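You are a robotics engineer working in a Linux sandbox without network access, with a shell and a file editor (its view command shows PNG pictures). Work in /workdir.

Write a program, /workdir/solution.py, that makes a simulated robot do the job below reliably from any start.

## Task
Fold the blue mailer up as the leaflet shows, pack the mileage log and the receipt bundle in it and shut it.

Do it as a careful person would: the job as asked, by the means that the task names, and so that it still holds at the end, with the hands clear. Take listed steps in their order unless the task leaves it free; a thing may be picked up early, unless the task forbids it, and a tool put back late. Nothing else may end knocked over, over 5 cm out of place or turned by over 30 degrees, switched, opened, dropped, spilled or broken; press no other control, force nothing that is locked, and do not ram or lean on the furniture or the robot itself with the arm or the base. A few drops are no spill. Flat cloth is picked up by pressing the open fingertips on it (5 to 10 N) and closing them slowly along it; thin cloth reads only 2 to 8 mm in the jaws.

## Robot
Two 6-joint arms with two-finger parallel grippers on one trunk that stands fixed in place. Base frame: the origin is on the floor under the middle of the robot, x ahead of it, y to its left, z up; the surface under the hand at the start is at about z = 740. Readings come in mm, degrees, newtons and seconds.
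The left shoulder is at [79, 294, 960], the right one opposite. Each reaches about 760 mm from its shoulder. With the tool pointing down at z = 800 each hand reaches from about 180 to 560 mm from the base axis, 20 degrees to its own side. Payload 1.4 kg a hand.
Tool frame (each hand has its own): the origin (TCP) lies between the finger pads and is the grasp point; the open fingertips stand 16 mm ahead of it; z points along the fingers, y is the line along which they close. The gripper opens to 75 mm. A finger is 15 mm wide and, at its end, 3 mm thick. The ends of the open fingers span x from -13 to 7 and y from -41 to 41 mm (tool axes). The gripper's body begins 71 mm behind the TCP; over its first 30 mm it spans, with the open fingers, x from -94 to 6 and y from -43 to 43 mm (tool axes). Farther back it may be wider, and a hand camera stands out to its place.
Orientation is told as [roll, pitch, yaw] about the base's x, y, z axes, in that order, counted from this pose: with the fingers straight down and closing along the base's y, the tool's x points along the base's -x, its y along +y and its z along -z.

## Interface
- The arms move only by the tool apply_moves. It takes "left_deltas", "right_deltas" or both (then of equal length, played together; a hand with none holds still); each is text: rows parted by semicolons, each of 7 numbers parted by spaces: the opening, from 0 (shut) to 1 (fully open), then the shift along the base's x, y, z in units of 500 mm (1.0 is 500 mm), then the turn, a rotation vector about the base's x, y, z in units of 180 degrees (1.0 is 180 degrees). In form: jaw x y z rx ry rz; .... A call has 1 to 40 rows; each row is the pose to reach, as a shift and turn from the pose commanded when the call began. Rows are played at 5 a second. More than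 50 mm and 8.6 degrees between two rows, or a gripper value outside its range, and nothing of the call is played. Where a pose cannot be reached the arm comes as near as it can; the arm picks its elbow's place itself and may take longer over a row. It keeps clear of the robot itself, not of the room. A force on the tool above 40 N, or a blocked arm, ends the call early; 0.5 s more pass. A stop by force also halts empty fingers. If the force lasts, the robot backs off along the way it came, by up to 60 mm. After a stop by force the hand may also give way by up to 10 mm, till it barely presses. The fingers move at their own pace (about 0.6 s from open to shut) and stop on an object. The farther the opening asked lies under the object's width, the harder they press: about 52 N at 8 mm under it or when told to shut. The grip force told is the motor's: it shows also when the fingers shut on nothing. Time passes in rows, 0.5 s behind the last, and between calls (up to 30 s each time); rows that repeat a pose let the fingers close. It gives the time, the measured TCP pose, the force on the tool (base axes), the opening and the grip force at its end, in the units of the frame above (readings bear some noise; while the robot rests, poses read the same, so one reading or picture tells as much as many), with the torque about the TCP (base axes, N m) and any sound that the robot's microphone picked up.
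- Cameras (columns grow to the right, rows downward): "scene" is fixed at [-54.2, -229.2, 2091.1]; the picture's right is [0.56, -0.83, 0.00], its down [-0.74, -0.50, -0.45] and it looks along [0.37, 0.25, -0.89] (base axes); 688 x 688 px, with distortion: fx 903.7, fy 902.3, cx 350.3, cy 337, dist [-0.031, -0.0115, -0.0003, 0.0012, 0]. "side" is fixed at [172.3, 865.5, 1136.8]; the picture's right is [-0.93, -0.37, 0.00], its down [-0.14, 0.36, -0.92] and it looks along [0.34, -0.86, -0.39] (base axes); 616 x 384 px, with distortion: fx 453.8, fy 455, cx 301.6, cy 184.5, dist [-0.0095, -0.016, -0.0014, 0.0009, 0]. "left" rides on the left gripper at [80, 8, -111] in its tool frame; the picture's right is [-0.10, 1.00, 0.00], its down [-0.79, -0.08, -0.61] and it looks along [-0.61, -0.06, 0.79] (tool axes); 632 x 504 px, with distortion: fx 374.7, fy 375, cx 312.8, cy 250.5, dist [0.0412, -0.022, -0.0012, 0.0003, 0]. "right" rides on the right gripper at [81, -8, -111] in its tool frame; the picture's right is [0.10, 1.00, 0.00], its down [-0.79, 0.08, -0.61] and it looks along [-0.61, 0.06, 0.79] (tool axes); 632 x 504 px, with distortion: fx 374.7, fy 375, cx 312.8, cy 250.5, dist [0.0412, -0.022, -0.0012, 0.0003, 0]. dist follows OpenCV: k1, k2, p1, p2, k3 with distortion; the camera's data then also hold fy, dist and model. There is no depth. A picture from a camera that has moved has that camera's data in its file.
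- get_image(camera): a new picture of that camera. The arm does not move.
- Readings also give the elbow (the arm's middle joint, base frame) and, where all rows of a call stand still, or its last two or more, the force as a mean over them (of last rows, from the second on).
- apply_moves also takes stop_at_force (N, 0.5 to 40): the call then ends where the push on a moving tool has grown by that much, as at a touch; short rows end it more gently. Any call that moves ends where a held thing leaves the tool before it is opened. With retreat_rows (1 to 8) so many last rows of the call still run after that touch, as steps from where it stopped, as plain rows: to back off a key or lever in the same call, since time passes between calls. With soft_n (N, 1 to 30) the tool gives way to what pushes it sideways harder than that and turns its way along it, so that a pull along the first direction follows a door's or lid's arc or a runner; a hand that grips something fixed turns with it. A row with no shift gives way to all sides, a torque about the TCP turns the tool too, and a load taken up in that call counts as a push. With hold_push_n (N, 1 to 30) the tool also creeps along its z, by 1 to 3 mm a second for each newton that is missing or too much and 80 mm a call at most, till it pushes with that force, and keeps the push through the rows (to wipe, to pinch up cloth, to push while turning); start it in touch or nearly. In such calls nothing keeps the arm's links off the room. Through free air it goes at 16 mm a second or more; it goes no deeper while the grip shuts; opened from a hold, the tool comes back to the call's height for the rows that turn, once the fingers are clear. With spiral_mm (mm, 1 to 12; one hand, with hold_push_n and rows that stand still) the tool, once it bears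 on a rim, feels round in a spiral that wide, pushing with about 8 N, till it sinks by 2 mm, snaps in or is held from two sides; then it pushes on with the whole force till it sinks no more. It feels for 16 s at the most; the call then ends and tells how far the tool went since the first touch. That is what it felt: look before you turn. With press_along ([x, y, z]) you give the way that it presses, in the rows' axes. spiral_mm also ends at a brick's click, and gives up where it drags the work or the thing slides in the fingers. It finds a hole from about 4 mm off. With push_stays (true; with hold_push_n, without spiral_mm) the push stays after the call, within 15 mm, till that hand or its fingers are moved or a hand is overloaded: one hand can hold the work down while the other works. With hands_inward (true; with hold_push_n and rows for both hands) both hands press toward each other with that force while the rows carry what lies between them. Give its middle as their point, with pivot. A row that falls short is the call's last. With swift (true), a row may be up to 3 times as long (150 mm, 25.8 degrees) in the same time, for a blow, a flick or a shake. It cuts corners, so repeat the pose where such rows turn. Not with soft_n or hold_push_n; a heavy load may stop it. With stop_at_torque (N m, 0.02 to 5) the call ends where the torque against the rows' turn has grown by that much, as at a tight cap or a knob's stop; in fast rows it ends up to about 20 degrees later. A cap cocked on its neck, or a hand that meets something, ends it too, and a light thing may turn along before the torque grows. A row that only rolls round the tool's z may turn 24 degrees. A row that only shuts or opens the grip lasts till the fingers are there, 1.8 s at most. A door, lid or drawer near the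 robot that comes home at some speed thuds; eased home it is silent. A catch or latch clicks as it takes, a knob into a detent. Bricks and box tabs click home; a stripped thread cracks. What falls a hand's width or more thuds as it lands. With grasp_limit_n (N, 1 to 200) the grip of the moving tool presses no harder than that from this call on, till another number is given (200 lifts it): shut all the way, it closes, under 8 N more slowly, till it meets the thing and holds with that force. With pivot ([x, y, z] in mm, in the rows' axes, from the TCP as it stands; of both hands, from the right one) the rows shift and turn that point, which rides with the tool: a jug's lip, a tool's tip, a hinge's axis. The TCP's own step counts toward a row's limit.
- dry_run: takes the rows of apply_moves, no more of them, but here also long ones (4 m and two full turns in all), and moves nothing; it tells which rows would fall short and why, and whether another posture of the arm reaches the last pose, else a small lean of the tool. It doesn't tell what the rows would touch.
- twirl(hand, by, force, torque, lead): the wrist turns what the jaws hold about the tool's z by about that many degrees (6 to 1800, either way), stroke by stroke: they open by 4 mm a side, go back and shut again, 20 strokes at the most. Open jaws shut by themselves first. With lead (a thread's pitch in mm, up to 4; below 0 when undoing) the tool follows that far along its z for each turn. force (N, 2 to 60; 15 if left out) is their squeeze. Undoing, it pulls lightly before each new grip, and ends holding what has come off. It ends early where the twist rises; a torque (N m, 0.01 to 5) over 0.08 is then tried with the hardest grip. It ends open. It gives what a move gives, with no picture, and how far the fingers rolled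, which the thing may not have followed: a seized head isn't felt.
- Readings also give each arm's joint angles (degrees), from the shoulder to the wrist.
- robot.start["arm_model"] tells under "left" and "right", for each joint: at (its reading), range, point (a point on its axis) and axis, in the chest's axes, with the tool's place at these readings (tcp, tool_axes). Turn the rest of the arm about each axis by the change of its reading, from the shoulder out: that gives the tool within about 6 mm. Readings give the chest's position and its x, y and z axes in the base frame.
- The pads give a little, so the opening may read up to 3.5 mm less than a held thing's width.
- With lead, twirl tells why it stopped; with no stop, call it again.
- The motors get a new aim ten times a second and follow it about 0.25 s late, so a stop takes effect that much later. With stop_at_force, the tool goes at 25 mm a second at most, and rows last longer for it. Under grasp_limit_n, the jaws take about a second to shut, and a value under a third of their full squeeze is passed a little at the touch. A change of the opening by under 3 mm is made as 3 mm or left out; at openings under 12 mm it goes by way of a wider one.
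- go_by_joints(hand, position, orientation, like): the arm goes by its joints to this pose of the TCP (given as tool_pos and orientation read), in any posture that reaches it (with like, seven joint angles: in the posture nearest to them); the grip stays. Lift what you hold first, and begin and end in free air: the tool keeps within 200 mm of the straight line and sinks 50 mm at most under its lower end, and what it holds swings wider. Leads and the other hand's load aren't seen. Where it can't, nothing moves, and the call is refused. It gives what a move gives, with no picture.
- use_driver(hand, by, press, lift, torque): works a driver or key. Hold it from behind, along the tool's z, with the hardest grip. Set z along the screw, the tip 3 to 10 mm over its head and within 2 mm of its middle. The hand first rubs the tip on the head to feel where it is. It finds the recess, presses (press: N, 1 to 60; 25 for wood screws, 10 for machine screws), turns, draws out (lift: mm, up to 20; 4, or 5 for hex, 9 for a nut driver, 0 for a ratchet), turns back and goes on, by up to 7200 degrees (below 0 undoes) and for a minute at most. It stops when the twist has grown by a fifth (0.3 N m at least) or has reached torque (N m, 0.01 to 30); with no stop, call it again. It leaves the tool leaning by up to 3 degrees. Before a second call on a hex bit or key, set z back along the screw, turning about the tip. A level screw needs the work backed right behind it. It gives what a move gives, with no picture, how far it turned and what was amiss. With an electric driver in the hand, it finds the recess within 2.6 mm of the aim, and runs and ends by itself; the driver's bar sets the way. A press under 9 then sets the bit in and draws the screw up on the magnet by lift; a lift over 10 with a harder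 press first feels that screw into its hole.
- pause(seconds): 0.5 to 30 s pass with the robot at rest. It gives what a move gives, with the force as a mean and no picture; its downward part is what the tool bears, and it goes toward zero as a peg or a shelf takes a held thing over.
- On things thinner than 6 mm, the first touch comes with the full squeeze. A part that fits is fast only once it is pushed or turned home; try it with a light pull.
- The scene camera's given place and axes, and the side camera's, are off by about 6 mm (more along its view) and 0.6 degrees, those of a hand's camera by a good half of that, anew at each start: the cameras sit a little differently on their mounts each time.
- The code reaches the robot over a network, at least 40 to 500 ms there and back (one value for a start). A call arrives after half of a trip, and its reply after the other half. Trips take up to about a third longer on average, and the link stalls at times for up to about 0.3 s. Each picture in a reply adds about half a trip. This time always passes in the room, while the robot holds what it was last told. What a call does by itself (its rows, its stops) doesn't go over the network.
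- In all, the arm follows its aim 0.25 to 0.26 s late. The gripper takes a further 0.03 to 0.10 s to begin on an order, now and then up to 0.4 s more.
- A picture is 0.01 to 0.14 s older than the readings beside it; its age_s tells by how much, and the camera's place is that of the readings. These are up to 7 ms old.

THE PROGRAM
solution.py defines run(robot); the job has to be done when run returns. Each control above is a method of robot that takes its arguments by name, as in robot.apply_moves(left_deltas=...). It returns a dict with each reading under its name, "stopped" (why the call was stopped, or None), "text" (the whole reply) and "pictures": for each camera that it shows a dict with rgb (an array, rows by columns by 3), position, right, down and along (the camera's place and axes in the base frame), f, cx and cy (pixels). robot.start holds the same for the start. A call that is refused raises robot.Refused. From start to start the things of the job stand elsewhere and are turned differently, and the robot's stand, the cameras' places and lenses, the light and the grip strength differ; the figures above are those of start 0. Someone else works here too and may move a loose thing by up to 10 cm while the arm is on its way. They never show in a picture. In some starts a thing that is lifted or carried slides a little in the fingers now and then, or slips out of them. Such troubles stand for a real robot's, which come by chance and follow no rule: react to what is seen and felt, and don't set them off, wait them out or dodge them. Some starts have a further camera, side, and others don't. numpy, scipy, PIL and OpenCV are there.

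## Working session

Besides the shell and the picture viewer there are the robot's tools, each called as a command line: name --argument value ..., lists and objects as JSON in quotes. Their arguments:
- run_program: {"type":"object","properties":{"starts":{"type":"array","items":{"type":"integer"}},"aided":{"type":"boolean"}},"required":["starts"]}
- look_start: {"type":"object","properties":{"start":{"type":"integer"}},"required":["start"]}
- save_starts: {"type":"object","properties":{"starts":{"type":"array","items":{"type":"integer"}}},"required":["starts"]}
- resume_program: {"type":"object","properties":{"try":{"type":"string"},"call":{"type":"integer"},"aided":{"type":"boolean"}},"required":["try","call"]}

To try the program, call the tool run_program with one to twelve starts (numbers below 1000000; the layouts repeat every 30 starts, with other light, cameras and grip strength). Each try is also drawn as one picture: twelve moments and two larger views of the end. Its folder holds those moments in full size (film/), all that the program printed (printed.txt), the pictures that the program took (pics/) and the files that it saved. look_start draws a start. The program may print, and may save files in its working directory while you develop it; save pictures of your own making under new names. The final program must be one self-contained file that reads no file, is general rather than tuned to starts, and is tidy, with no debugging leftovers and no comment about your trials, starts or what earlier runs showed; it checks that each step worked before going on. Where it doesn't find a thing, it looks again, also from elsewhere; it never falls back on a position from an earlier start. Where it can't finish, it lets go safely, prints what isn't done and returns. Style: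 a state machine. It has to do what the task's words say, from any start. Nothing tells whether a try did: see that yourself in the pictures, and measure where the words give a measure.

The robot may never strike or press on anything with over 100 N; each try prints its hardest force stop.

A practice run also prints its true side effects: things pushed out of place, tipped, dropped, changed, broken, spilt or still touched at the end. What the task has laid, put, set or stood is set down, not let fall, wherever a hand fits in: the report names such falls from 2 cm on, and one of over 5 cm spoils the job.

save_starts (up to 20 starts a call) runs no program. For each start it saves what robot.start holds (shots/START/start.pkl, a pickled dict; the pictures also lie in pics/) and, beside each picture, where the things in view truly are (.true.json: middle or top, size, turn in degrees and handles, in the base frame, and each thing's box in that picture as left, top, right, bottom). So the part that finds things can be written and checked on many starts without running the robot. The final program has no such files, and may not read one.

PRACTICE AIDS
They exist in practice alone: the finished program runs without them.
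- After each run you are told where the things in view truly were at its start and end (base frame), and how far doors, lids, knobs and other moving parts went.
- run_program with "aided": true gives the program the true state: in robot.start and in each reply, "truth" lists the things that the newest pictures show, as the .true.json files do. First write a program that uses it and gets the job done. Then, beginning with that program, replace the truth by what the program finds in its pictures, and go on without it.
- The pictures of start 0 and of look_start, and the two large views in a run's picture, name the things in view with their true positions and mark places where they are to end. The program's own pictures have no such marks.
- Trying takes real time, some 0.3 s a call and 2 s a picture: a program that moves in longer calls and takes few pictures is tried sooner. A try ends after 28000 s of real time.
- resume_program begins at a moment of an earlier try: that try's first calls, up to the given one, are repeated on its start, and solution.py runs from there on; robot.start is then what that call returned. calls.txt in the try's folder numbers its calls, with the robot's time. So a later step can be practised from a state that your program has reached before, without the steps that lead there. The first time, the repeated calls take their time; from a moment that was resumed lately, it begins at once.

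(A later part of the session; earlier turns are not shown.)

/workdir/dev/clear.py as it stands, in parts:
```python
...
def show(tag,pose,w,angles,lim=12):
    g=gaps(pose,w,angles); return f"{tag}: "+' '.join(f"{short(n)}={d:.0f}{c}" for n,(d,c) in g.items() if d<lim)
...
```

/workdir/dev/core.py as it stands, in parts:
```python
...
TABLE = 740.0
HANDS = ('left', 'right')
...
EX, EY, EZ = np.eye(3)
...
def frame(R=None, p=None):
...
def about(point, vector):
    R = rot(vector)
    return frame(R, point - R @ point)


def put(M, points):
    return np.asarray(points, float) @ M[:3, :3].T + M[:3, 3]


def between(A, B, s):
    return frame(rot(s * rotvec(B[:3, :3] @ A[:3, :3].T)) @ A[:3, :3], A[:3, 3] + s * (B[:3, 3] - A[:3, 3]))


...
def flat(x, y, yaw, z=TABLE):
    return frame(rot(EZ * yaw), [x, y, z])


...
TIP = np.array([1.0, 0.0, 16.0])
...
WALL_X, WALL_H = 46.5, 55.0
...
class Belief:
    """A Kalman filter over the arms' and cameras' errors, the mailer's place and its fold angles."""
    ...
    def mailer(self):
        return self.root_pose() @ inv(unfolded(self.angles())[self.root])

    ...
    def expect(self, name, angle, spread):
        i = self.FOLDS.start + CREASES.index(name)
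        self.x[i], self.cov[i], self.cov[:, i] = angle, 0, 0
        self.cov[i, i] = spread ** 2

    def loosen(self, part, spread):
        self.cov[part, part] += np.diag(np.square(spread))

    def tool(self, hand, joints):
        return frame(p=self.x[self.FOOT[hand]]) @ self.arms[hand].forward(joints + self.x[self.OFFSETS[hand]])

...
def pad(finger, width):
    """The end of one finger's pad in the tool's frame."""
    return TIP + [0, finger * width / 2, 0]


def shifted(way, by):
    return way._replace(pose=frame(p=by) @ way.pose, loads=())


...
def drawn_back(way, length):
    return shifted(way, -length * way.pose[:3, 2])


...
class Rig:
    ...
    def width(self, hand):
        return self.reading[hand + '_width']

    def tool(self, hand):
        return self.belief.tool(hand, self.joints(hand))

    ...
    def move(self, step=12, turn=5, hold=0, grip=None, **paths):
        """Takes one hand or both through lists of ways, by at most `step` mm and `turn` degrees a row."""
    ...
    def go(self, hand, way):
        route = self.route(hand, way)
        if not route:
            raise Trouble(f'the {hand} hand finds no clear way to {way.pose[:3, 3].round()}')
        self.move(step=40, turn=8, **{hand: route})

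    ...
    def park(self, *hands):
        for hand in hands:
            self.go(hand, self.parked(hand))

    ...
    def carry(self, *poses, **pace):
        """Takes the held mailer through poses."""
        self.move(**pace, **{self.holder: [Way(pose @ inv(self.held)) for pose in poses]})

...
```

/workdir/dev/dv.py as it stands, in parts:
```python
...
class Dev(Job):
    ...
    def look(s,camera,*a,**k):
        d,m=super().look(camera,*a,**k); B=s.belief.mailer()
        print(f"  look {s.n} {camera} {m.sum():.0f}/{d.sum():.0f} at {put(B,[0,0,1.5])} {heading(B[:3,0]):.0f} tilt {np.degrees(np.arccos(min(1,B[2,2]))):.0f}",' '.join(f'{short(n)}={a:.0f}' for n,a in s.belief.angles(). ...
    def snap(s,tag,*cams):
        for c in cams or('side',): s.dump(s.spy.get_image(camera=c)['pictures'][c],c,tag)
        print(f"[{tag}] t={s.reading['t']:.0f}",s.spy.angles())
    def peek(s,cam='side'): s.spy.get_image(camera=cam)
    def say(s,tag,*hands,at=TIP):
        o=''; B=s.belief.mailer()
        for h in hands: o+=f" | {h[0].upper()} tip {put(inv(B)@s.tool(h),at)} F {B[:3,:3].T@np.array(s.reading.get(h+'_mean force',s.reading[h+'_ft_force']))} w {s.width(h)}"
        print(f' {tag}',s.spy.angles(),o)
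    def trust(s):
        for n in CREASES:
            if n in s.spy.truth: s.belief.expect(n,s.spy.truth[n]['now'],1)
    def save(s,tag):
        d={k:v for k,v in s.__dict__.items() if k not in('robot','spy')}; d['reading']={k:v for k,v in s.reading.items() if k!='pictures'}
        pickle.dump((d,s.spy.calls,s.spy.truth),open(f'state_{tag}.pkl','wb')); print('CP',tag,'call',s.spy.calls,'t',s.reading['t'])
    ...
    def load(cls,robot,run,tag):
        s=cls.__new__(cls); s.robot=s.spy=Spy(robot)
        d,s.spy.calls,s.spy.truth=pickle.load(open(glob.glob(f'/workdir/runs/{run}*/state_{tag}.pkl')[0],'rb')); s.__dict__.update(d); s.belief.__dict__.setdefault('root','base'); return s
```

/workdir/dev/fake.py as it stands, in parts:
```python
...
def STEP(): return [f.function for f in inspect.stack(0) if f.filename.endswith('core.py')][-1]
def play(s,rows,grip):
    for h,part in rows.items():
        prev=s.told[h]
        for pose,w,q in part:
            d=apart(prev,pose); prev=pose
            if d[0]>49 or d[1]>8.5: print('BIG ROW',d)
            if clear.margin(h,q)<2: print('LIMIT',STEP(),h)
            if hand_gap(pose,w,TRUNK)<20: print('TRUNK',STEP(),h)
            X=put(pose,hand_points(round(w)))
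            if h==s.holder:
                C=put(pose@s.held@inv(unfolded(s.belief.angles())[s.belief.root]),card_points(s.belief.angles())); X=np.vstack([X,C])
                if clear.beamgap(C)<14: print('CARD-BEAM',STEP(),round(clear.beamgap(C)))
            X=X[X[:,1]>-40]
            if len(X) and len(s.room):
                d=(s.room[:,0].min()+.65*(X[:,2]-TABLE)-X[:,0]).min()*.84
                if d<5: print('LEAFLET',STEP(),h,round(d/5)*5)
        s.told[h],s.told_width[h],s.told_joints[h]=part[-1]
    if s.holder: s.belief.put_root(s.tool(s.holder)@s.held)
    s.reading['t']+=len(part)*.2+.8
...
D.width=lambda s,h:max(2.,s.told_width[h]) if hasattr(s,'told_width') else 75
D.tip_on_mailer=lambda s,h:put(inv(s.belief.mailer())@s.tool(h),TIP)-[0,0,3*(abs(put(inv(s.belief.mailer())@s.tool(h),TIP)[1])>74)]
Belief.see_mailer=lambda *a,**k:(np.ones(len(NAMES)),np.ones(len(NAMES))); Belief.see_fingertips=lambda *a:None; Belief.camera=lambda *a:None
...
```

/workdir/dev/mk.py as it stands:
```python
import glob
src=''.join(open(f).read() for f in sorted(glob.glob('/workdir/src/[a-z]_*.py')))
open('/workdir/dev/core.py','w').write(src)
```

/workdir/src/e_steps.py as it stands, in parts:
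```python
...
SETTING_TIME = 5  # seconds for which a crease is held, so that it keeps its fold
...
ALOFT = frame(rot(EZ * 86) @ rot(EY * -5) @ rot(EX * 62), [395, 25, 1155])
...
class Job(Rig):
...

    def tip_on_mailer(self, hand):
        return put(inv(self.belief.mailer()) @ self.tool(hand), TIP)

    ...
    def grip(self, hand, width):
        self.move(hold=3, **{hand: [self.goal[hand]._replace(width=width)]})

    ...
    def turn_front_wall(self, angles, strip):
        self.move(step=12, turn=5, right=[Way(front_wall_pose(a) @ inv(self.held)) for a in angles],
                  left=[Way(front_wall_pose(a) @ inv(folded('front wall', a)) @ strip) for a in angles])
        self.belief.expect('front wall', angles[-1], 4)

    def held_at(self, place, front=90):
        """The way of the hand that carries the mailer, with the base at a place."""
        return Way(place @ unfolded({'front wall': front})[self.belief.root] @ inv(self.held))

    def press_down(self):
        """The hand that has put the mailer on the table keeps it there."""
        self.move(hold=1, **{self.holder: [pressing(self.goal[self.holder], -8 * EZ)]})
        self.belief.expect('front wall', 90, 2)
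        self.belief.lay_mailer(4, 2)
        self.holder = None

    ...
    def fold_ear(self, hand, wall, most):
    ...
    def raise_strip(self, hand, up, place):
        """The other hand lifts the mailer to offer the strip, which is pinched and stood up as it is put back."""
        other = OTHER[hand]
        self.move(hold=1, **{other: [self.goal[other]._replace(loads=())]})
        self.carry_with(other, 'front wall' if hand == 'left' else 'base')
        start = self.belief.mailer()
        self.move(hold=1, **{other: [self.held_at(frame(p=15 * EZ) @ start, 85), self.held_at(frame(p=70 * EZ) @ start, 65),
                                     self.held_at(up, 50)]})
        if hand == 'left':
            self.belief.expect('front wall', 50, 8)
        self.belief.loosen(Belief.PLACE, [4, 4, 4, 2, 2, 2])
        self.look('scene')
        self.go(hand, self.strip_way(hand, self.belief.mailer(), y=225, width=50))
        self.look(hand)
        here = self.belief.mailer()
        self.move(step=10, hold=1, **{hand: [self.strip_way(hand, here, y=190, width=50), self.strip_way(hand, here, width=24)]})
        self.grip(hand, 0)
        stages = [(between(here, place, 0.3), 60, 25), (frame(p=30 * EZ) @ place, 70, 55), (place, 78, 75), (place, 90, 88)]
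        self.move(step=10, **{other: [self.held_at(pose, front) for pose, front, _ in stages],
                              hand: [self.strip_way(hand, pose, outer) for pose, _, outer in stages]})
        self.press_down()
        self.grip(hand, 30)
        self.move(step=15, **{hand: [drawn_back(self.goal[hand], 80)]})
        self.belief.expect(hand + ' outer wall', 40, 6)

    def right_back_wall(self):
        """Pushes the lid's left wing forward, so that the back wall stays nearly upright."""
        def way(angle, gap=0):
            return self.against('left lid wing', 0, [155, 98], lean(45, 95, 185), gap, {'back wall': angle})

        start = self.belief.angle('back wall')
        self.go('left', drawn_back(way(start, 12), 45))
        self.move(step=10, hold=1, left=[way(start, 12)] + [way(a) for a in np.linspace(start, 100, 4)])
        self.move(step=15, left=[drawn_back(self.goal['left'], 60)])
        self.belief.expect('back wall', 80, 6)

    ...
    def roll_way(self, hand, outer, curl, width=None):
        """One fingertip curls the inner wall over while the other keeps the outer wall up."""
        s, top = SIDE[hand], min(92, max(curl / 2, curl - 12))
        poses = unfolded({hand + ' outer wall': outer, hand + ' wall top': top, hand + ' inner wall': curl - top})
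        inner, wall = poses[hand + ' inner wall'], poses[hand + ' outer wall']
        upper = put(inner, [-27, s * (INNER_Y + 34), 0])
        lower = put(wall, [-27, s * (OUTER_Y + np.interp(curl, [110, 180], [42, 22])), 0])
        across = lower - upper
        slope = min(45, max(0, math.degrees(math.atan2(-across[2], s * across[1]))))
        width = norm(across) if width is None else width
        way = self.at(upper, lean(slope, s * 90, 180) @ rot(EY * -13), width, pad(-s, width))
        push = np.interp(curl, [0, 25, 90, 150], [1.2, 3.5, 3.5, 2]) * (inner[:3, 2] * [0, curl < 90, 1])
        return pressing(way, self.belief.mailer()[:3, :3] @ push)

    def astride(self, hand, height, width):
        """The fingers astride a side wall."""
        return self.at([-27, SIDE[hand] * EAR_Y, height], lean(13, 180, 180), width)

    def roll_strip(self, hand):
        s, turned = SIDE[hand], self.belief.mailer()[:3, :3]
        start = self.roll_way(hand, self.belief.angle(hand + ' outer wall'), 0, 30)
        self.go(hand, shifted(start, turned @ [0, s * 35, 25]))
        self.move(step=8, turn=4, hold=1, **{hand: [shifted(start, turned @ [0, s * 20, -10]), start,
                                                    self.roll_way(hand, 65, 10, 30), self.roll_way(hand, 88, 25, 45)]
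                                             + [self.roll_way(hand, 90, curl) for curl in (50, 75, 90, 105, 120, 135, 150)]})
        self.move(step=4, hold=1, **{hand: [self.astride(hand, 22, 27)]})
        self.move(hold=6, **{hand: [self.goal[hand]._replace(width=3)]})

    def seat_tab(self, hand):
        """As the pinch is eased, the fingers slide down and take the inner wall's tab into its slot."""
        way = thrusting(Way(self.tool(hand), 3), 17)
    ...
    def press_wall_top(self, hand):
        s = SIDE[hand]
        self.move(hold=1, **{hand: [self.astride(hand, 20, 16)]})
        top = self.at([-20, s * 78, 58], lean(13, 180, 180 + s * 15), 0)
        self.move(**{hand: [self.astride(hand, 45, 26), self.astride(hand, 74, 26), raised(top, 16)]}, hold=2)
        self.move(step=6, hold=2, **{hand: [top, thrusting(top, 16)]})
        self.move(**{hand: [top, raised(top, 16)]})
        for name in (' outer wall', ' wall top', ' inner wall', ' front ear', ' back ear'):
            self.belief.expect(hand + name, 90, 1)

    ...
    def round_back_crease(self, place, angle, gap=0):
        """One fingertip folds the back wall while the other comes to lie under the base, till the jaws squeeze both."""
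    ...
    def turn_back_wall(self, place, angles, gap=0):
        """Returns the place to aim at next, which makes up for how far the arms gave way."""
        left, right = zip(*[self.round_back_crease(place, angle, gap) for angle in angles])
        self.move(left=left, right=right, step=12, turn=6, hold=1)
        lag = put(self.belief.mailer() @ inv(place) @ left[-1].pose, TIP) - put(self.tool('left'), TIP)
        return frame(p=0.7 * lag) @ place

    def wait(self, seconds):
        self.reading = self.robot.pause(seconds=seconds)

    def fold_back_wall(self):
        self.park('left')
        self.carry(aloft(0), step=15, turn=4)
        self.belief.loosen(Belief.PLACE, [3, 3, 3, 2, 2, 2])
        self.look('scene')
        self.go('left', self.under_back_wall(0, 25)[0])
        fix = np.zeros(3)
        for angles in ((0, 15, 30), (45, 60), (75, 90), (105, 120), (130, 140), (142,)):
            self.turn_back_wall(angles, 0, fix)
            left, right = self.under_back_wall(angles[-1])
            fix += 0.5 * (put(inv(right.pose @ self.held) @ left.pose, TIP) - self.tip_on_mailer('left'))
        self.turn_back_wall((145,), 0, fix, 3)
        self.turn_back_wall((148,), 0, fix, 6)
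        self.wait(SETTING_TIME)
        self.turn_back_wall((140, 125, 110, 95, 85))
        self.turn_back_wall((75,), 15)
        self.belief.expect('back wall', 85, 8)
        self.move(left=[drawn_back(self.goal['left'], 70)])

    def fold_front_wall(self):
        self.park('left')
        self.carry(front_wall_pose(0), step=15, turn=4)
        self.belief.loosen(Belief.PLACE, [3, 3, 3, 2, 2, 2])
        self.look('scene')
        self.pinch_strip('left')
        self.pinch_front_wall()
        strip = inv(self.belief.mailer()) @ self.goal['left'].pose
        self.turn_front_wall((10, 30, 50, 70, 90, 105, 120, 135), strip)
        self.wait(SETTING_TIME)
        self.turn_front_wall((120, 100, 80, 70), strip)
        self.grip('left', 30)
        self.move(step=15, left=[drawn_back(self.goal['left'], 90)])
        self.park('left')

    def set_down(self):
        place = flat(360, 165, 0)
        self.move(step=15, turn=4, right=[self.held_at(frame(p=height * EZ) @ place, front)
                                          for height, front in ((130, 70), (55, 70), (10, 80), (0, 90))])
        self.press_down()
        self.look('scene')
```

```bash
cd /workdir; python3 - <<'E'
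p='src/e_steps.py'; s=open(p).read()
a=s.index("    def fold_back_wall"); b=s.index("    def fold_front_wall")
s=s[:a]+'''    def fold_back_wall(self):
        self.park('left')
        self.carry(ALOFT, step=15, turn=4)
        self.belief.loosen(Belief.PLACE, [3, 3, 3, 2, 2, 2])
        self.look('scene')
        self.go('left', drawn_back(self.round_back_crease(self.belief.mailer(), 0, 14)[0], 45))
        self.look('left')
        place = start = self.belief.mailer()
        self.turn_back_wall(place, (0,), 14)
        for angles in ((0, 15, 30), (45, 60), (75, 90), (105, 115), (130,), (138,), (148,)):
            place = self.turn_back_wall(place, angles)
        for _ in range(2):
            lever = WALL_X - self.tip_on_mailer('left', pad(1, self.width('left')))[0]
            self.grip('left', 2 + lever * 0.42)
        self.wait(SETTING_TIME)
        self.turn_back_wall(place, (140, 125), 1)
        self.turn_back_wall(start, (110, 95, 85), 8)
        self.belief.expect('back wall', 90, 5)
        for hand in HANDS:
            self.belief.expect(hand + ' back ear', -28, 8)
        self.move(left=[drawn_back(self.goal['left'], 70)])

'''+s[b:]
s=s.replace('''    def tip_on_mailer(self, hand):
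        return put(inv(self.belief.mailer()) @ self.tool(hand), TIP)''','''    def tip_on_mailer(self, hand, point=TIP):
        return put(inv(self.belief.mailer()) @ self.tool(hand), point)''')
s=s.replace('''        self.move(step=8, turn=4, hold=1, **{hand: [shifted(start, turned @ [0, s * 20, -10]), start,
                                                    self.roll_way(hand, 65, 10, 30), self.roll_way(hand, 88, 25, 45)]
                                             + [self.roll_way(hand, 90, curl) for curl in (50, 75, 90, 105, 120, 135, 150)]})
''','''        self.move(step=8, turn=4, hold=1, **{hand: [shifted(start, turned @ [0, s * 20, -10]), start,
                                                    self.roll_way(hand, 65, 10, 30), self.roll_way(hand, 88, 25, 45)]
                                             + [self.roll_way(hand, 90, curl) for curl in (50, 75, 90, 105, 115)]})
        self.wait(SETTING_TIME)

    def close_strip(self, hand):
        self.move(step=8, turn=4, **{hand: [self.roll_way(hand, 90, curl) for curl in (135, 150)] + [self.astride(hand, 22, 27)]})
''')
s=s.replace('''        self.move(step=4, hold=1, **{hand: [self.astride(hand, 22, 27)]})
        self.move(hold=6, **{hand: [self.goal[hand]._replace(width=3)]})
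''','''        self.move(hold=2, **{hand: [self.goal[hand]._replace(width=6)]})
''')
open(p,'w').write(s)
E
sed -i 's/D.tip_on_mailer=lambda s,h:put(inv(s.belief.mailer())@s.tool(h),TIP)-/D.tip_on_mailer=lambda s,h,point=TIP:put(inv(s.belief.mailer())@s.tool(h),point)-/' dev/fake.py
cat > dev/exp.py <<'E'
from dv import *
def run(robot):
    g=Dev.load(robot,'057_start27','leave_slot'); b=g.belief; h='left'
    def st(t,c='side'): g.peek(c); g.say(t,'left')
    w=g.wait; g.wait=lambda t:(st('wait','scene'),w(t))
    g.fold_back_wall(); st('back','scene'); g.save('back')
    g.fold_front_wall(); st('front'); g.set_down(); g.trust(); g.save('down')
    g.fold_ear(h,'back',150); st('back ear'); g.fold_ear(h,'front',148); st('front ear'); g.park(h); g.save('ears')
    g.raise_strip(h,flat(360,60,12,TABLE+90)@about(np.array([0,-48,0.]),EX*20),flat(360,160,0)); g.look(h); g.save('raised')
    g.right_back_wall(); st('nudged'); g.save('nudged')
    g.roll_strip(h); st('rolled'); g.save('rolled'); g.close_strip(h); st('shut')
    for w_ in (9,12,16): g.grip(h,w_); st(w_)
    g.press_wall_top(h); g.snap('pressed'); g.save('pressed')
E
cd dev; python3 mk.py; python3 fake.py 27 2>&1 | tail -20 | cut -c1-200
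```

```text
wait t=115  L [ 7.2 20.  13. ] q[ 19  -9 114 -17  22 -26]: b=-3f bw=-13b l=-20m tf=-6m lbe=-13b llw=-20m low=5f rlw=-2c  R [-27.8   1.    2.7] q[ 19  -2 117 -37  27 -16]: b=-3f fw=-3f lfe=-4f gap 31
back t=5  L [114.9  20.   -8.9] q[ -2 -17 129 -47  12  -6]:   R [-27.8   1.    2.7] q[ 19  -2 117 -36  25 -16]: b=-3f fw=-3f lfe=-4f gap 130
wait t=35  L [-15.  135.    1.5] q[ 41  -5  86  52  86 -18]: low=-1f lwt=-2f liw=-2f  R [-35.2 -48.   12.8] q[ 13  24 135 -72  18 -32]: b=4f fw=-2f bw=-13b l=-23m tf=4m rfe=4f rbe=-12b rlw=-24m gap 13
front t=47  R [-52.  -48.   16.5] q[ 17  10 140 -49  30 -49]: fw=-2f rfe=4f gap 411
wait t=66  L [27.  55.4 25.5] q[ -9  31 153 -53  52  33]: llw=-3f  R [-46.5 -48.   17.5] q[ 54  49  92  22  74 -30]: fw=-2f rfe=4f gap 54
back ear t=69  L [16.1 88.4 75.5] q[-17  14 149 -20  47  23]:   R [-46.5 -48.   17.5] q[ 54  49  92  22  74 -30]: fw=-2f rfe=4f gap 77
wait t=83  L [-24.9  56.8  25.5] q[  -7   31  126   38   39 -103]:   R [-46.5 -48.   17.5] q[ 54  49  92  22  74 -30]: fw=-2f rfe=4f gap 43
front ear t=86  L [-16.1  88.6  75.5] q[ -12   17  129   39   43 -102]:   R [-46.5 -48.   17.5] q[ 54  49  92  22  74 -30]: fw=-2f rfe=4f gap 50
LIMIT right_back_wall left
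nudged t=126  L [ 30.7 140.3 152. ] q[-20  34  90  69  47 -21]:   R [-46.5 -48.   17.5] q[ 53  48  94  22  74 -31]: fw=-2f rfe=4f gap 100
wait t=136  L [-27.   64.9  42.7] q[ 15  15 134  18  92  15]: lfe=4f  R [-46.5 -48.   17.5] q[ 53  48  94  22  74 -31]: fw=-2f rfe=4f gap 21
rolled t=136  L [-27.   64.9  42.7] q[ 15  15 134  18  92  15]: lfe=4f  R [-46.5 -48.   17.5] q[ 53  48  94  22  74 -31]: fw=-2f rfe=4f gap 21
shut t=140  L [-27.   79.9  22. ] q[ 13  18 135  13  93  12]: fw=5f lfe=0f  R [-46.5 -48.   17.5] q[ 53  48  94  22  74 -31]: fw=-2f rfe=4f gap 29
9 t=141  L [-27.   79.9  22. ] q[ 13  18 135  13  93  12]: fw=5f lfe=2f  R [-46.5 -48.   17.5] q[ 53  48  94  22  74 -31]: fw=-2f rfe=4f gap 29
12 t=143  L [-27.   79.9  22. ] q[ 13  18 135  13  93  12]: fw=5f lfe=3f  R [-46.5 -48.   17.5] q[ 53  48  94  22  74 -31]: fw=-2f rfe=4f gap 29
16 t=144  L [-27.   79.9  22. ] q[ 13  18 135  13  93  12]: fw=5f  R [-46.5 -48.   17.5] q[ 53  48  94  22  74 -31]: fw=-2f rfe=4f gap 29
pressed t=153  L [-20.  78.  74.] q[ 11   9 130  26  93  25]:   R [-46.5 -48.   17.5] q[ 53  48  94  22  74 -31]: fw=-2f rfe=4f gap 30
cpu 1.2
```

```bash
cd /workdir; python3 - <<'E'
p='src/e_steps.py'; s=open(p).read()
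s=s.replace("(10, 30, 50, 70, 90, 105, 120, 135), strip)","(10, 30, 50, 70, 90, 105, 118), strip)")
s=s.replace("self.turn_front_wall((120, 100, 80, 70), strip)","self.turn_front_wall((100, 80, 62), strip)")
s=s.replace("((130, 70), (55, 70), (10, 80), (0, 90))","((130, 62), (55, 62), (10, 78), (0, 90))")
s=s.replace("""self.held_at(frame(p=15 * EZ) @ start, 85), self.held_at(frame(p=70 * EZ) @ start, 65),
                                     self.held_at(up, 50)]""","""self.held_at(frame(p=15 * EZ) @ start, 80), self.held_at(frame(p=70 * EZ) @ start, 58),
                                     self.held_at(up, 45)]""")
s=s.replace("self.belief.expect('front wall', 50, 8)","self.belief.expect('front wall', 47, 8)")
s=s.replace("(between(here, place, 0.3), 60, 25)","(between(here, place, 0.3), 55, 25)")
s=s.replace("""        self.belief.expect('front wall', 90, 2)
        self.belief.lay""","""        self.belief.expect('front wall', 90, 2)
        self.belief.lay""")
s=s.replace("""        self.grip('left', 30)
        self.move(step=15, left=[drawn_back(self.goal['left'], 90)])
""","""        self.belief.expect('back wall', 78, 6)
        self.grip('left', 30)
        self.move(step=15, left=[drawn_back(self.goal['left'], 90)])
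""")
open(p,'w').write(s)
E
cd dev; python3 mk.py; python3 fake.py 27 2>&1 | tail -20 | cut -c1-200 | grep -v "^1\|^9"
```

```text
wait t=115  L [ 7.2 20.  13. ] q[ 19  -9 114 -17  22 -26]: b=-3f bw=-13b l=-20m tf=-6m lbe=-13b llw=-20m low=5f rlw=-2c  R [-27.8   1.    2.7] q[ 19  -2 117 -37  27 -16]: b=-3f fw=-3f lfe=-4f gap 31
back t=5  L [114.9  20.   -8.9] q[ -2 -17 129 -47  12  -6]:   R [-27.8   1.    2.7] q[ 19  -2 117 -36  25 -16]: b=-3f fw=-3f lfe=-4f gap 130
wait t=35  L [-15.  135.    1.5] q[35 -7 89 49 79 -6]: low=-1f lwt=-2f liw=-2f  R [-39.  -48.   15.6] q[ 14  20 137 -65  21 -38]: fw=-2f l=-18m tf=-16m rfe=4f rlw=-16m gap 145
front t=45  R [-54.  -48.   15.6] q[ 17   9 140 -47  31 -51]: fw=-2f rfe=4f gap 405
wait t=65  L [33.  55.  28.9] q[ -8  31 152 -51  52  33]:   R [-46.5 -48.   17.5] q[ 54  49  92  22  74 -30]: fw=-2f rfe=4f gap 54
back ear t=68  L [21.8 88.4 81.3] q[-16  13 148 -18  47  23]:   R [-46.5 -48.   17.5] q[ 54  49  92  22  74 -30]: fw=-2f rfe=4f gap 75
wait t=82  L [-24.9  56.8  25.5] q[  -7   31  126   38   39 -103]:   R [-46.5 -48.   17.5] q[ 54  49  92  22  74 -30]: fw=-2f rfe=4f gap 43
front ear t=85  L [-16.1  88.6  75.5] q[ -12   17  129   39   43 -102]:   R [-46.5 -48.   17.5] q[ 54  49  92  22  74 -30]: fw=-2f rfe=4f gap 50
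nudged t=125  L [ 30.7 140.3 152. ] q[-20  34  90  69  47 -21]:   R [-46.5 -48.   17.5] q[ 53  48  94  22  74 -31]: fw=-2f rfe=4f gap 100
wait t=136  L [-27.   64.9  42.7] q[ 15  15 134  18  92  15]: lfe=4f  R [-46.5 -48.   17.5] q[ 53  48  94  22  74 -31]: fw=-2f rfe=4f gap 21
rolled t=136  L [-27.   64.9  42.7] q[ 15  15 134  18  92  15]: lfe=4f  R [-46.5 -48.   17.5] q[ 53  48  94  22  74 -31]: fw=-2f rfe=4f gap 21
shut t=139  L [-27.   79.9  22. ] q[ 13  18 135  13  93  12]: fw=5f lfe=0f  R [-46.5 -48.   17.5] q[ 53  48  94  22  74 -31]: fw=-2f rfe=4f gap 29
pressed t=152  L [-20.  78.  74.] q[ 11   9 130  26  93  25]:   R [-46.5 -48.   17.5] q[ 53  48  94  22  74 -31]: fw=-2f rfe=4f gap 30
cpu 1.2
```

```bash
cd /workdir; sed -i "s/self.belief.expect('back wall', 80, 6)/self.belief.expect('back wall', 89, 3)/; s/rot(EY \* -13)/rot(EY * -18)/; s/lean(13, 180, 180)/lean(18, 180, 180)/; s/lean(13, 180, 180 + s \* 15)/lean(18, 180, 180 + s * 15)/" src/e_steps.py; cd dev; python3 - <<'E'
s=open('fake.py').read()
if 'VERB' not in s:
    s=s.replace("        s.told[h],s.told_width[h],s.told_joints[h]=part[-1]\n","""        if os.environ.get('VERB') and STEP() in os.environ['VERB'].split(','):
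            for pose,w,q in part[::2]+part[-1:]: print('    ',STEP(),h[0],q.round().astype(int),clear.show('',inv(s.belief.mailer())@s.belief.tool(h,q),w,s.belief.angles(),8))
        s.told[h],s.told_width[h],s.told_joints[h]=part[-1]
""")
    open('fake.py','w').write(s)
E
python3 mk.py; VERB=roll_strip,close_strip,press_wall_top python3 fake.py 27 2>&1 | tail -75 | cut -c1-150 | uniq | grep -v "^1\|^9" | awk 'NR%2==0'
```

```text
back t=5  L [114.9  20.   -8.9] q[ -2 -17 129 -47  12  -6]:   R [-27.8   1.    2.7] q[ 19  -2 117 -36  25 -16]: b=-3f fw=-3f lfe=-4f gap 130
front t=45  R [-54.  -48.   15.6] q[ 17   9 140 -47  31 -51]: fw=-2f rfe=4f gap 405
back ear t=68  L [21.8 88.4 81.3] q[-16  13 148 -18  47  23]:   R [-46.5 -48.   17.5] q[ 54  49  92  22  74 -30]: fw=-2f rfe=4f gap 75
front ear t=85  L [-16.1  88.6  75.5] q[ -12   17  129   39   43 -102]:   R [-46.5 -48.   17.5] q[ 54  49  92  22  74 -30]: fw=-2f rfe=4f gap 50
     roll_strip l [-22  33  94  65  47 -23] : 
     roll_strip l [-34  31 111  50  45 -33] : 
     roll_strip l [-36  31 116  44  44 -35] : 
     roll_strip l [-35  34 120  36  44 -32] : 
     roll_strip l [-31  30 123  34  42 -28] : liw=3f
     roll_strip l [-27  24 127  32  41 -22] : liw=-6f
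     roll_strip l [-23  20 131  28  41 -16] : 
     roll_strip l [-18  17 135  21  42  -8] : 
     roll_strip l [-13  18 139  11  44  -2] : fw=8f lfe=4f
     roll_strip l [ -5  13 142   7  58   5] : fw=5f lfe=4f
     roll_strip l [  3  10 142   8  73   9] : fw=2f tf=5f lfe=5f
     roll_strip l [ 12  10 140  11  87  13] : fw=-0f tf=5f lfe=6f
wait t=136  L [-27.   64.9  42.7] q[ 16  11 139  12  93  15]: tf=3f lfe=4f  R [-46.5 -48.   17.5] q[ 53  48  94  22  74 -31]: fw=-2f rfe=4f gap 20
     close_strip l [ 16  12 139  11  94  15] : fw=-0f l=5f tf=7f lfe=5f llw=8f
     close_strip l [ 14  14 140   6  94  13] : fw=1f l=4f llw=2f low=4f
shut t=140  L [-27.   79.9  22. ] q[ 14  14 140   6  94  13]: fw=1f l=4f lfe=0f llw=2f  R [-46.5 -48.   17.5] q[ 53  48  94  22  74 -31]: fw=-2f rfe=4
     press_wall_top l [ 14  13 140   7  94  13] : fw=4f l=3f lfe=7f llw=3f
     press_wall_top l [ 14   6 137  17  94  13] : tf=3f
     press_wall_top l [ 12   5 135  20  94  26] : tf=-5b
     press_wall_top l [ 12   8 137  15  94  26] : tf=-5b lfe=2f
     press_wall_top l [ 11  10 138  13  95  26] : l=-1b tf=-4b lfe=-2f llw=3b
     press_wall_top l [ 12   7 136  18  94  26] : tf=-5b lfe=8f
pressed t=153  L [-20.  78.  74.] q[ 12   5 135  20  94  26]: tf=-5b  R [-46.5 -48.   17.5] q[ 53  48  94  22  74 -31]: fw=-2f rfe=4f gap 30
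```

```bash
cd /workdir; sed -i "s/rot(EY \* -18)/rot(EY * -27)/; s/lean(18, 180, 180 + s \* 15)/lean(27, 180, 180)/; s/lean(18, 180, 180)/lean(27, 180, 180)/; s/\[-27, /[-16, /; s/self.at(\[-20, s \* 78, 58\]/self.at([-18, s * 78, 58]/; s/\[top, thrusting(top, 16)\]/[top, pressing(top, -16 * EZ)]/; s/self.astride(hand, 22, 27)/self.astride(hand, 25, 27)/; s/self.astride(hand, 20, 16)/self.astride(hand, 25, 16)/" src/e_steps.py; cd dev; python3 mk.py; VERB=roll_strip,close_strip,press_wall_top python3 fake.py 27 2>&1 | tail -52 | cut -c1-250 | uniq | grep -v "^1\|^9" | awk 'NR%2==0 || !/^    /'
```

```text
     roll_strip l [  4   6 150  -4  74  12] : fw=6f lfe=6f
     roll_strip l [ 13   6 147  -1  90  15] : fw=4f lfe=6f
wait t=137  L [-16.   64.9  42.7] q[ 17   8 146   0  96  16]: lfe=4f  R [-46.5 -48.   17.5] q[ 53  48  94  22  74 -31]: fw=-2f rfe=4f gap 21
rolled t=137  L [-16.   64.9  42.7] q[ 17   8 146   0  96  16]: lfe=4f  R [-46.5 -48.   17.5] q[ 53  48  94  22  74 -31]: fw=-2f rfe=4f gap 21
     close_strip l [ 17   9 146  -1  97  15] : fw=4f lfe=6f
     close_strip l [ 15  11 147  -7  97  13] : fw=6f tf=6f low=4f
shut t=140  L [-16.   79.9  25. ] q[ 15  11 147  -7  97  13]: lfe=0f  R [-46.5 -48.   17.5] q[ 53  48  94  22  74 -31]: fw=-2f rfe=4f gap 26
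     press_wall_top l [ 15   8 147  -3  97  13] : tf=6f lfe=8f
     press_wall_top l [ 15   0 143   9  97  13] : 
TRUNK press_wall_top left
     press_wall_top l [ 15   1 144   7  97  13] : 
     press_wall_top l [ 15   3 146   5  97  13] : fw=8f lfe=-2f
     press_wall_top l [ 15   5 147   8  97  13] : fw=-1f lfe=-2f
     press_wall_top l [ 15   6 148  10  96  13] : fw=2f lfe=5f
TRUNK press_wall_top left
     press_wall_top l [ 15   5 147   8  97  13] : fw=-1f lfe=-2f
     press_wall_top l [ 15   1 144   6  97  13] : tf=8f lfe=7f
pressed t=155  L [-18.  78.  74.] q[ 15   0 143   9  97  13]:   R [-46.5 -48.   17.5] q[ 53  48  94  22  74 -31]: fw=-2f rfe=4f gap 26
cpu 1.4
```

```bash
cd /workdir; sed -i "s/self.at(\[-18, s \* 78, 58\], lean(27, 180, 180), 0)/self.at([-24, s * 78, 58], lean(17, 180, 180 + s * 28), 0)/; s/\[top, pressing(top, -16 \* EZ)\]/[top, thrusting(top, 16)]/" src/e_steps.py; cd dev; python3 mk.py; VERB=press_wall_top python3 fake.py 27 2>&1 | tail -22 | cut -c1-250 | uniq | grep -v "^1\|^9" | awk 'NR%2==0 || !/^    /'
```

```text
     press_wall_top l [ 15   8 147  -3  97  13] : tf=6f lfe=8f
     press_wall_top l [ 15   0 143   9  97  13] : 
     press_wall_top l [ 11   3 139  16  94  29] : tf=1b
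     press_wall_top l [ 10   5 137  19  93  37] : 
     press_wall_top l [ 10   9 139  14  95  37] : lfe=-1f llw=7b
     press_wall_top l [ 10   8 139  15  94  37] : lfe=-2f
     press_wall_top l [ 10   4 136  20  93  37] : 
pressed t=153  L [-24.  78.  74.] q[ 10   4 136  20  93  37]:   R [-46.5 -48.   17.5] q[ 53  48  94  22  74 -31]: fw=-2f rfe=4f gap 32
cpu 1.3
```

resume_program --try "057_start27" --call 37 --aided true

```text
start 27: the program ran to its end; ended at 127 s after 22 calls; force stops 0; side effects: records box is still touched; picture: runs/066_start27/film.png
truly, at the start (base frame, mm): blue mailer middle [377.0, 93.0, 741.0], turned -98.0 degrees; mileage log middle [536.0, -284.0, 752.0], turned -127.0 degrees; blue mailer inside top [381.0, 93.0, 743.0], turned -98.0 degrees; receipt bundle middle [461.0, -219.0, 752.0], turned -136.0 degrees; blue mailer front wall middle [304.0, 103.0, 741.0], turned to 0.0 degrees (shut 90.0, open 0.0); blue mailer right front ear middle [292.0, 4.0, 741.0], turned to -0.0 degrees (shut 90.0, open 0.0); blue mailer right outer wall middle [362.0, -17.0, 741.0], turned to -0.0 degrees (shut 90.0, open 0.0); blue mailer left front ear middle [319.0, 202.0, 741.0], turned to -0.0 degrees (shut 90.0, open 0.0); blue mailer back wall middle [451.0, 83.0, 741.0], turned to -0.0 degrees (shut 90.0, open 0.0); blue mailer left outer wall middle [392.0, 203.0, 741.0], turned to -0.0 degrees (shut 90.0, open 0.0); blue mailer right wall top middle [358.0, -47.0, 741.0], turned to -0.0 degrees (shut 90.0, open 0.0); blue mailer right back ear middle [436.0, -15.0, 741.0], turned to 0.0 degrees (shut 90.0, open 0.0); blue mailer left wall top middle [396.0, 234.0, 741.0], turned to -0.0 degrees (shut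 90.0, open 0.0); blue mailer right inner wall middle [354.0, -77.0, 741.0], turned to -0.0 degrees (shut 90.0, open 0.0); blue mailer left back ear middle [462.0, 183.0, 741.0], turned to 0.0 degrees (shut 90.0, open 0.0); blue mailer left inner wall middle [400.0, 264.0, 741.0], turned to -0.0 degrees (shut 90.0, open 0.0)
truly, at the end (base frame, mm): blue mailer middle [402.0, 14.0, 1153.0], turned 4.0 degrees; mileage log middle [536.0, -284.0, 752.0], turned -127.0 degrees; blue mailer inside top [404.0, 17.0, 1154.0], turned 4.0 degrees; receipt bundle middle [461.0, -219.0, 752.0], turned -136.0 degrees; blue mailer front wall middle [397.0, -60.0, 1148.0], turned to -0.4 degrees (shut 90.0, open 0.0); blue mailer back wall middle [429.0, 55.0, 1169.0], turned to 95.9 degrees (shut 90.0, open 0.0); blue mailer left front ear middle [352.0, -62.0, 1238.0], turned to 0.0 degrees (shut 90.0, open 0.0); blue mailer left outer wall middle [352.0, 10.0, 1253.0], turned to -0.0 degrees (shut 90.0, open 0.0); blue mailer right front ear middle [442.0, -55.0, 1059.0], turned to 0.0 degrees (shut 90.0, open 0.0); blue mailer left back ear middle [387.0, 65.0, 1254.0], turned to -41.1 degrees (shut 90.0, open 0.0); blue mailer lid middle [493.0, 41.0, 1200.0], turned to -0.4 degrees (shut 90.0, open 0.0); blue mailer right outer wall middle [451.0, 17.0, 1054.0], turned to -0.1 degrees (shut 90.0, open 0.0); blue mailer left wall top middle [339.0, 9.0, 1280.0], turned to -0.0 degrees (shut 90.0, open 0.0); blue mailer right back ear middle [472.0, 71.0, 1084.0], turned to -40.8 degrees (shut 90.0, open 0.0); blue mailer left lid wing middle [452.0, 38.0, 1282.0], turned to 0.0 degrees (shut 90.0, open 0.0); blue mailer right wall top middle [465.0, 18.0, 1027.0], turned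 to -0.0 degrees (shut 90.0, open 0.0)
truly, parts that move: blue mailer front wall turns from 90 (shut) to 0 (open) degrees: 0 at the start, -0.9 to 0 on the way, -0.4 at the end; blue mailer right front ear turns from 90 (shut) to 0 (open) degrees: -0 at the start, -0 to -0 on the way, 0 at the end; blue mailer right outer wall turns from 90 (shut) to 0 (open) degrees: -0 at the start, -0.1 to -0 on the way, -0.1 at the end; blue mailer left front ear turns from 90 (shut) to 0 (open) degrees: -0 at the start, -0 to -0 on the way, 0 at the end; blue mailer back wall turns from 90 (shut) to 0 (open) degrees: -0 at the start, -0.3 to 159.1 on the way, 95.9 at the end; blue mailer left outer wall turns from 90 (shut) to 0 (open) degrees: -0 at the start, -0 to -0 on the way, -0 at the end; blue mailer right wall top turns from 90 (shut) to 0 (open) degrees: -0 at the start, -0 to -0 on the way, -0 at the end; blue mailer right back ear turns from 90 (shut) to 0 (open) degrees: 0 at the start, -72.6 to 0 on the way, -40.8 at the end
```

```bash
cd /workdir; W=200 ./lg | sed 's/tilt 0//g; s/ F \[.*\] w/ w/'; grep CP runs/066*/log.txt
```

```text
/workdir/runs/066_start27
  look 16 scene 273/276 at [ 397.4   17.9 1149.5] 87 tilt 63  | TRUE box [403.0, 17.0, 1151.0] 93 tilt 63 
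  look 17 left 49/58 at [ 399.7   18.5 1150.9] 87 tilt 63  | TRUE box [403.0, 17.0, 1152.0] 93 tilt 63 
   >> 113.6 ['stopped in row 4 (left hand): the held thing left the tool; the commanded pose is now the measured one']
 wait box [409.0, 13.0, 1160.0] 94 tilt 63 bw=159 lbe=-72 rbe=-72  | L tip [13.3 20.   6.4] w 13.8
 back box [402.0, 14.0, 1153.0] 94 tilt 64 bw=96 lbe=-41 rbe=-41  | L tip [116.5  17.6  -5.4] w 62.4
Traceback (most recent call last):
  File "solution.py", line 6, in run
    try: exp.run(robot)
         ~~~~~~~^^^^^^^
  File "/workdir/dev/exp.py", line 6, in run
    g.fold_back_wall(); st('back','scene'); g.save('back')
                                            ~~~~~~^^^^^^^^
  File "/workdir/dev/dv.py", line 50, in save
    pickle.dump((d,s.spy.calls,s.spy.truth),open(f'state_{tag}.pkl','wb')); print('CP',tag,'call',s.spy.calls,'t',s.reading['t'])
    ~~~~~~~~~~~^^^^^^^^^^^^^^^^^^^^^^^^^^^^^^^^^^^^^^^^^^^^^^^^^^^^^^^^^^^
AttributeError: Can't get local object 'run.<locals>.<lambda>'

    pickle.dump((d,s.spy.calls,s.spy.truth),open(f'state_{tag}.pkl','wb')); print('CP',tag,'call',s.spy.calls,'t',s.reading['t'])
```

```bash
cd /workdir; sed -i "s/2 + lever \* 0.42/2 + lever * 0.5/" src/e_steps.py; sed -i "s/if k not in('robot','spy')}/if k not in('robot','spy') and not callable(v)}/" dev/dv.py; cd dev; python3 mk.py; VERB=fold_ear python3 fake.py 27 2>&1 | grep "fold_ear" | head -24 | cut -c1-150
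```

```text
     fold_ear l [-30   6 108  62  88   0] : 
     fold_ear l [-28   9 111  53  82   3] : 
     fold_ear l [-26  13 113  43  77   5] : 
     fold_ear l [-24  17 116  33  72   8] : 
     fold_ear l [-23  20 118  24  67  11] : 
     fold_ear l [-21  24 121  14  62  14] : 
     fold_ear l [-19  27 123   4  56  17] : 
     fold_ear l [-17  31 126  -5  51  19] : lbe=5f
     fold_ear l [-16  33 127 -10  48  21] : lbe=-0f llw=7b
     fold_ear l [-16  33 127 -10  48  21] : lbe=-0f llw=7b
     fold_ear l [-15  34 127 -11  49  22] : lbe=0f llw=2b
     fold_ear l [-13  36 126 -14  50  23] : lbe=-2f llw=-5b
     fold_ear l [-12  39 125 -17  50  25] : lfe=7c lbe=-2f llw=-11b
     fold_ear l [-13  38 126 -16  50  24] : lbe=-6f llw=-8b
     fold_ear l [-16  37 128 -16  48  22] : lbe=-5f llw=5b
     fold_ear l [-17  35 131 -16  47  20] : lbe=-3f
     fold_ear l [-18  34 134 -17  46  19] : lbe=4f
     fold_ear l [-19  32 137 -17  45  18] : 
     fold_ear l [-19  30 141 -21  45  19] : 
     fold_ear l [-18  28 145 -26  45  20] : 
     fold_ear l [-17  28 148 -30  45  23] : 
     fold_ear l [-15  28 150 -36  47  26] : 
     fold_ear l [-12  28 152 -42  48  29] : 
     fold_ear l [-10  29 152 -47  50  31] : 
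```

resume_program --try "057_start27" --call 37 --aided true

```text
start 27: the program ran to its end; ended at 300 s after 91 calls; force stops 0; side effects: records box front is still touched; picture: runs/067_start27/film.png
truly, at the start (base frame, mm): blue mailer middle [377.0, 93.0, 741.0], turned -98.0 degrees; mileage log middle [536.0, -284.0, 752.0], turned -127.0 degrees; blue mailer inside top [381.0, 93.0, 743.0], turned -98.0 degrees; receipt bundle middle [461.0, -219.0, 752.0], turned -136.0 degrees; blue mailer front wall middle [304.0, 103.0, 741.0], turned to 0.0 degrees (shut 90.0, open 0.0); blue mailer right front ear middle [292.0, 4.0, 741.0], turned to -0.0 degrees (shut 90.0, open 0.0); blue mailer right outer wall middle [362.0, -17.0, 741.0], turned to -0.0 degrees (shut 90.0, open 0.0); blue mailer left front ear middle [319.0, 202.0, 741.0], turned to -0.0 degrees (shut 90.0, open 0.0); blue mailer back wall middle [451.0, 83.0, 741.0], turned to -0.0 degrees (shut 90.0, open 0.0); blue mailer left outer wall middle [392.0, 203.0, 741.0], turned to -0.0 degrees (shut 90.0, open 0.0); blue mailer right wall top middle [358.0, -47.0, 741.0], turned to -0.0 degrees (shut 90.0, open 0.0); blue mailer right back ear middle [436.0, -15.0, 741.0], turned to 0.0 degrees (shut 90.0, open 0.0); blue mailer left wall top middle [396.0, 234.0, 741.0], turned to -0.0 degrees (shut 90.0, open 0.0); blue mailer right inner wall middle [354.0, -77.0, 741.0], turned to -0.0 degrees (shut 90.0, open 0.0); blue mailer left back ear middle [462.0, 183.0, 741.0], turned to 0.0 degrees (shut 90.0, open 0.0); blue mailer left inner wall middle [400.0, 264.0, 741.0], turned to -0.0 degrees (shut 90.0, open 0.0)
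truly, at the end (base frame, mm): blue mailer middle [366.0, 155.0, 742.0], turned -91.0 degrees; mileage log middle [536.0, -284.0, 752.0], turned -127.0 degrees; blue mailer inside top [370.0, 155.0, 743.0], turned -91.0 degrees; receipt bundle middle [461.0, -219.0, 752.0], turned -136.0 degrees; blue mailer left wall top middle [367.0, 235.0, 796.0], turned to 95.0 degrees (shut 90.0, open 0.0); blue mailer right front ear middle [317.0, 56.0, 767.0], turned to -0.0 degrees (shut 90.0, open 0.0); blue mailer front wall middle [319.0, 156.0, 769.0], turned to 89.1 degrees (shut 90.0, open 0.0); blue mailer left front ear middle [340.0, 236.0, 768.0], turned to 89.4 degrees (shut 90.0, open 0.0); blue mailer left inner wall middle [367.0, 232.0, 769.0], turned to 84.2 degrees (shut 90.0, open 0.0); blue mailer left outer wall middle [367.0, 239.0, 769.0], turned to 89.5 degrees (shut 90.0, open 0.0); blue mailer left lid wing middle [416.0, 246.0, 841.0], turned to 0.9 degrees (shut 90.0, open 0.0); blue mailer left back ear middle [395.0, 235.0, 768.0], turned to 89.4 degrees (shut 90.0, open 0.0); blue mailer right outer wall middle [364.0, 44.0, 742.0], turned to 0.9 degrees (shut 90.0, open 0.0); blue mailer back wall middle [413.0, 154.0, 769.0], turned to 88.6 degrees (shut 90.0, open 0.0); blue mailer right wall top middle [363.0, 13.0, 742.0], turned to -0.0 degrees (shut 90.0, open 0.0); blue mailer lid middle [414.0, 154.0, 841.0], turned to 1.0 degrees (shut 90.0, open 0.0)
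truly, parts that move: blue mailer front wall turns from 90 (shut) to 0 (open) degrees: 0 at the start, -0.8 to 117.2 on the way, 89.1 at the end; blue mailer right front ear turns from 90 (shut) to 0 (open) degrees: -0 at the start, -0 to -0 on the way, -0 at the end; blue mailer right outer wall turns from 90 (shut) to 0 (open) degrees: -0 at the start, -0.2 to 0.9 on the way, 0.9 at the end; blue mailer left front ear turns from 90 (shut) to 0 (open) degrees: -0 at the start, -0 to 156.5 on the way, 89.4 at the end; blue mailer back wall turns from 90 (shut) to 0 (open) degrees: -0 at the start, -0.3 to 153.1 on the way, 88.6 at the end; blue mailer left outer wall turns from 90 (shut) to 0 (open) degrees: -0 at the start, -2 to 90.5 on the way, 89.5 at the end; blue mailer right wall top turns from 90 (shut) to 0 (open) degrees: -0 at the start, -0 to -0 on the way, -0 at the end; blue mailer right back ear turns from 90 (shut) to 0 (open) degrees: 0 at the start, -57.2 to 0 on the way, -32.4 at the end
```

```bash
cd /workdir; W=200 ./lg | sed 's/tilt 0//g; s/ F \[.*\] w/ w/'; grep CP runs/067*/log.txt
```

```text
/workdir/runs/067_start27
  look 16 scene 273/276 at [ 399.1   17.7 1146.1] 85 tilt 63  | TRUE box [405.0, 17.0, 1147.0] 86 tilt 63 
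  look 17 left 52/62 at [ 401.1   18.2 1147.4] 85 tilt 63  | TRUE box [405.0, 17.0, 1148.0] 86 tilt 63 
 wait box [413.0, 13.0, 1156.0] 86 tilt 62 bw=153 lbe=-57 rbe=-57  | L tip [13.8 19.9  7.8] w 17.8
 back box [409.0, 14.0, 1154.0] 86 tilt 63 bw=88 lbe=-35 rbe=-35  | L tip [116.7  14.9 -13.3] w 62.6
  look 18 scene 286/286 at [425.1  36.2 971.4] 44 tilt 44 bw=81 lbe=-35 rbe=-28 | TRUE box [431.0, 34.0, 972.0] 25 tilt 43 bw=81 lbe=-35 rbe=-35
 wait box [438.0, -22.0, 1030.0] 40 tilt 86 fw=117 bw=63 lbe=-35 low=2 rbe=-35  | L tip [-12.5 133.   -0.5] w 2.4
 front box [450.0, 17.0, 1012.0] 33 tilt 43 fw=60 bw=77 lbe=-35 rbe=-35  | L tip [ -74.2  306.2 -321.1] w 30.5
  look 19 scene 126/131 at [359.2 166.5 741.5] 1  fw=91 bw=78 lbe=-35 rbe=-28 | TRUE box [367.0, 165.0, 741.0] 0  fw=89 bw=78 lbe=-27 rbe=-33
  look 20 left 74/75 at [359.5 165.4 741.5] 1  fw=89 bw=78 lbe=-26 rbe=-33 | TRUE box [367.0, 165.0, 741.0] 0  fw=89 bw=78 lbe=-27 rbe=-33
 wait box [367.0, 165.0, 742.0] 0  fw=89 bw=77 l=-1 lbe=159 llw=-1  | L tip [35.5 54.  31.5] w 0.0
 back ear box [367.0, 165.0, 742.0] 0  fw=89 bw=77 l=-1 lbe=93 llw=-1  | L tip [20.1 87.5 79.6] w 0.0
  look 21 left 178/187 at [359.7 165.6 741.5] 1  fw=89 bw=78 lbe=93 rbe=-33 | TRUE box [368.0, 165.0, 741.0] 0  fw=90 bw=77 lbe=93 rbe=-33
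 wait box [368.0, 165.0, 741.0] 0  fw=89 bw=77 lfe=156 lbe=93 llw=-1 rbe=-33  | L tip [-33.1  55.5  26.2] w 0.0
 front ear box [368.0, 165.0, 741.0] 0  fw=90 bw=77 lfe=92 lbe=93 llw=-1 rbe=-33  | L tip [-17.1  87.9  73.9] w 0.0
  look 22 scene 193/195 at [357.7  57.9 845.4] 11 tilt 19 fw=51 bw=78 lfe=91 lbe=93 rbe=-32 | TRUE box [364.0, 57.0, 846.0] 12 tilt 20 fw=52 bw=77 l=-1 lfe=92 lbe=93 rbe=-32
  look 23 left 101/110 at [358.1  57.9 846.4] 11 tilt 20 fw=51 bw=77 lfe=90 lbe=92 rbe=-32 | TRUE box [364.0, 57.0, 846.0] 12 tilt 20 fw=52 bw=77 lfe=92 rbe=-32
  look 24 left 124/135 at [358.  157.  741.5] 0  fw=89 bw=77 lfe=90 lbe=93 low=44 rbe=-32 | TRUE box [365.0, 156.0, 741.0] -1  fw=89 bw=77 lfe=92 lbe=93 llw=-1 low=43 lwt=1 liw=1 rbe=-32
 nudged box [365.0, 156.0, 741.0] -1  fw=89 bw=88 l=1 lfe=92 lwt=1 liw=1 rbe=-32  | L tip [ 32.4 139.4 148.8] w 0.0
 wait box [365.0, 156.0, 741.0] -1  fw=89 bw=88 l=1 lfe=92 lbe=93 low=90 lwt=99 liw=20  | L tip [-21.3  64.5  41.5] w 40.8
 rolled box [365.0, 156.0, 741.0] -1  fw=89 bw=88 l=1 lfe=92 lbe=91 low=90 lwt=99 liw=20  | L tip [-21.2  64.5  41.5] w 40.8
 shut box [366.0, 155.0, 741.0] -1  fw=89 bw=88 lfe=89 lbe=89 low=90 lwt=71 liw=109 rbe=-32  | L tip [-14.3  80.   26.6] w 8.6
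 9 box [366.0, 155.0, 741.0] -1  fw=89 bw=88 lfe=89 lbe=89 low=90 lwt=80 liw=99 rbe=-32  | L tip [-14.4  80.   26.6] w 13.0
 12 box [366.0, 155.0, 741.0] -1  fw=89 bw=88 lfe=89 lbe=89 low=90 lwt=81 liw=98 rbe=-32  | L tip [-14.3  80.6  26.5] w 11.9
 16 box [366.0, 155.0, 741.0] -1  fw=89 bw=88 lfe=89 lbe=89 low=90 lwt=81 liw=98 rbe=-32  | L tip [-14.4  80.8  26.3] w 15.9
[pressed] t=299 box [366.0, 155.0, 742.0] -1  fw=89 bw=89 l=1 lfe=89 lbe=89 low=90 lwt=95 liw=84
CP back call 58 t 127.5
CP down call 78 t 182.1
CP ears call 93 t 230.3
CP raised call 105 t 255.2
CP nudged call 109 t 264.7
CP rolled call 114 t 281.6
CP pressed call 128 t 299.3
```

```bash
cd /workdir; grep -i -n "click\|heard" runs/067*/*.txt runs/052*/*.txt | cut -c1-200; tail -22 runs/067*/calls.txt | cut -c1-160; python3 dev/sheet.py -c side,left -s 24 30 -n 2 -w 600
```

```text
runs/052_start27/log.txt:5:   >> 302.7 ['heard: click']
107 263.1 s apply_moves
108 264.7 s apply_moves
109 264.8 s get_image
110 267.4 s apply_moves
111 275.9 s apply_moves
112 276.0 s get_image
113 281.6 s pause
114 281.8 s get_image
115 283.7 s apply_moves
116 285.5 s apply_moves
117 285.6 s get_image
118 287.8 s apply_moves
119 287.9 s get_image
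120 289.4 s apply_moves
121 289.5 s get_image
122 291.1 s apply_moves
123 291.2 s get_image
124 292.2 s apply_moves
125 295.5 s apply_moves
126 297.9 s apply_moves
127 299.3 s apply_moves
128 299.6 s get_image
/workdir/runs/067_start27
```

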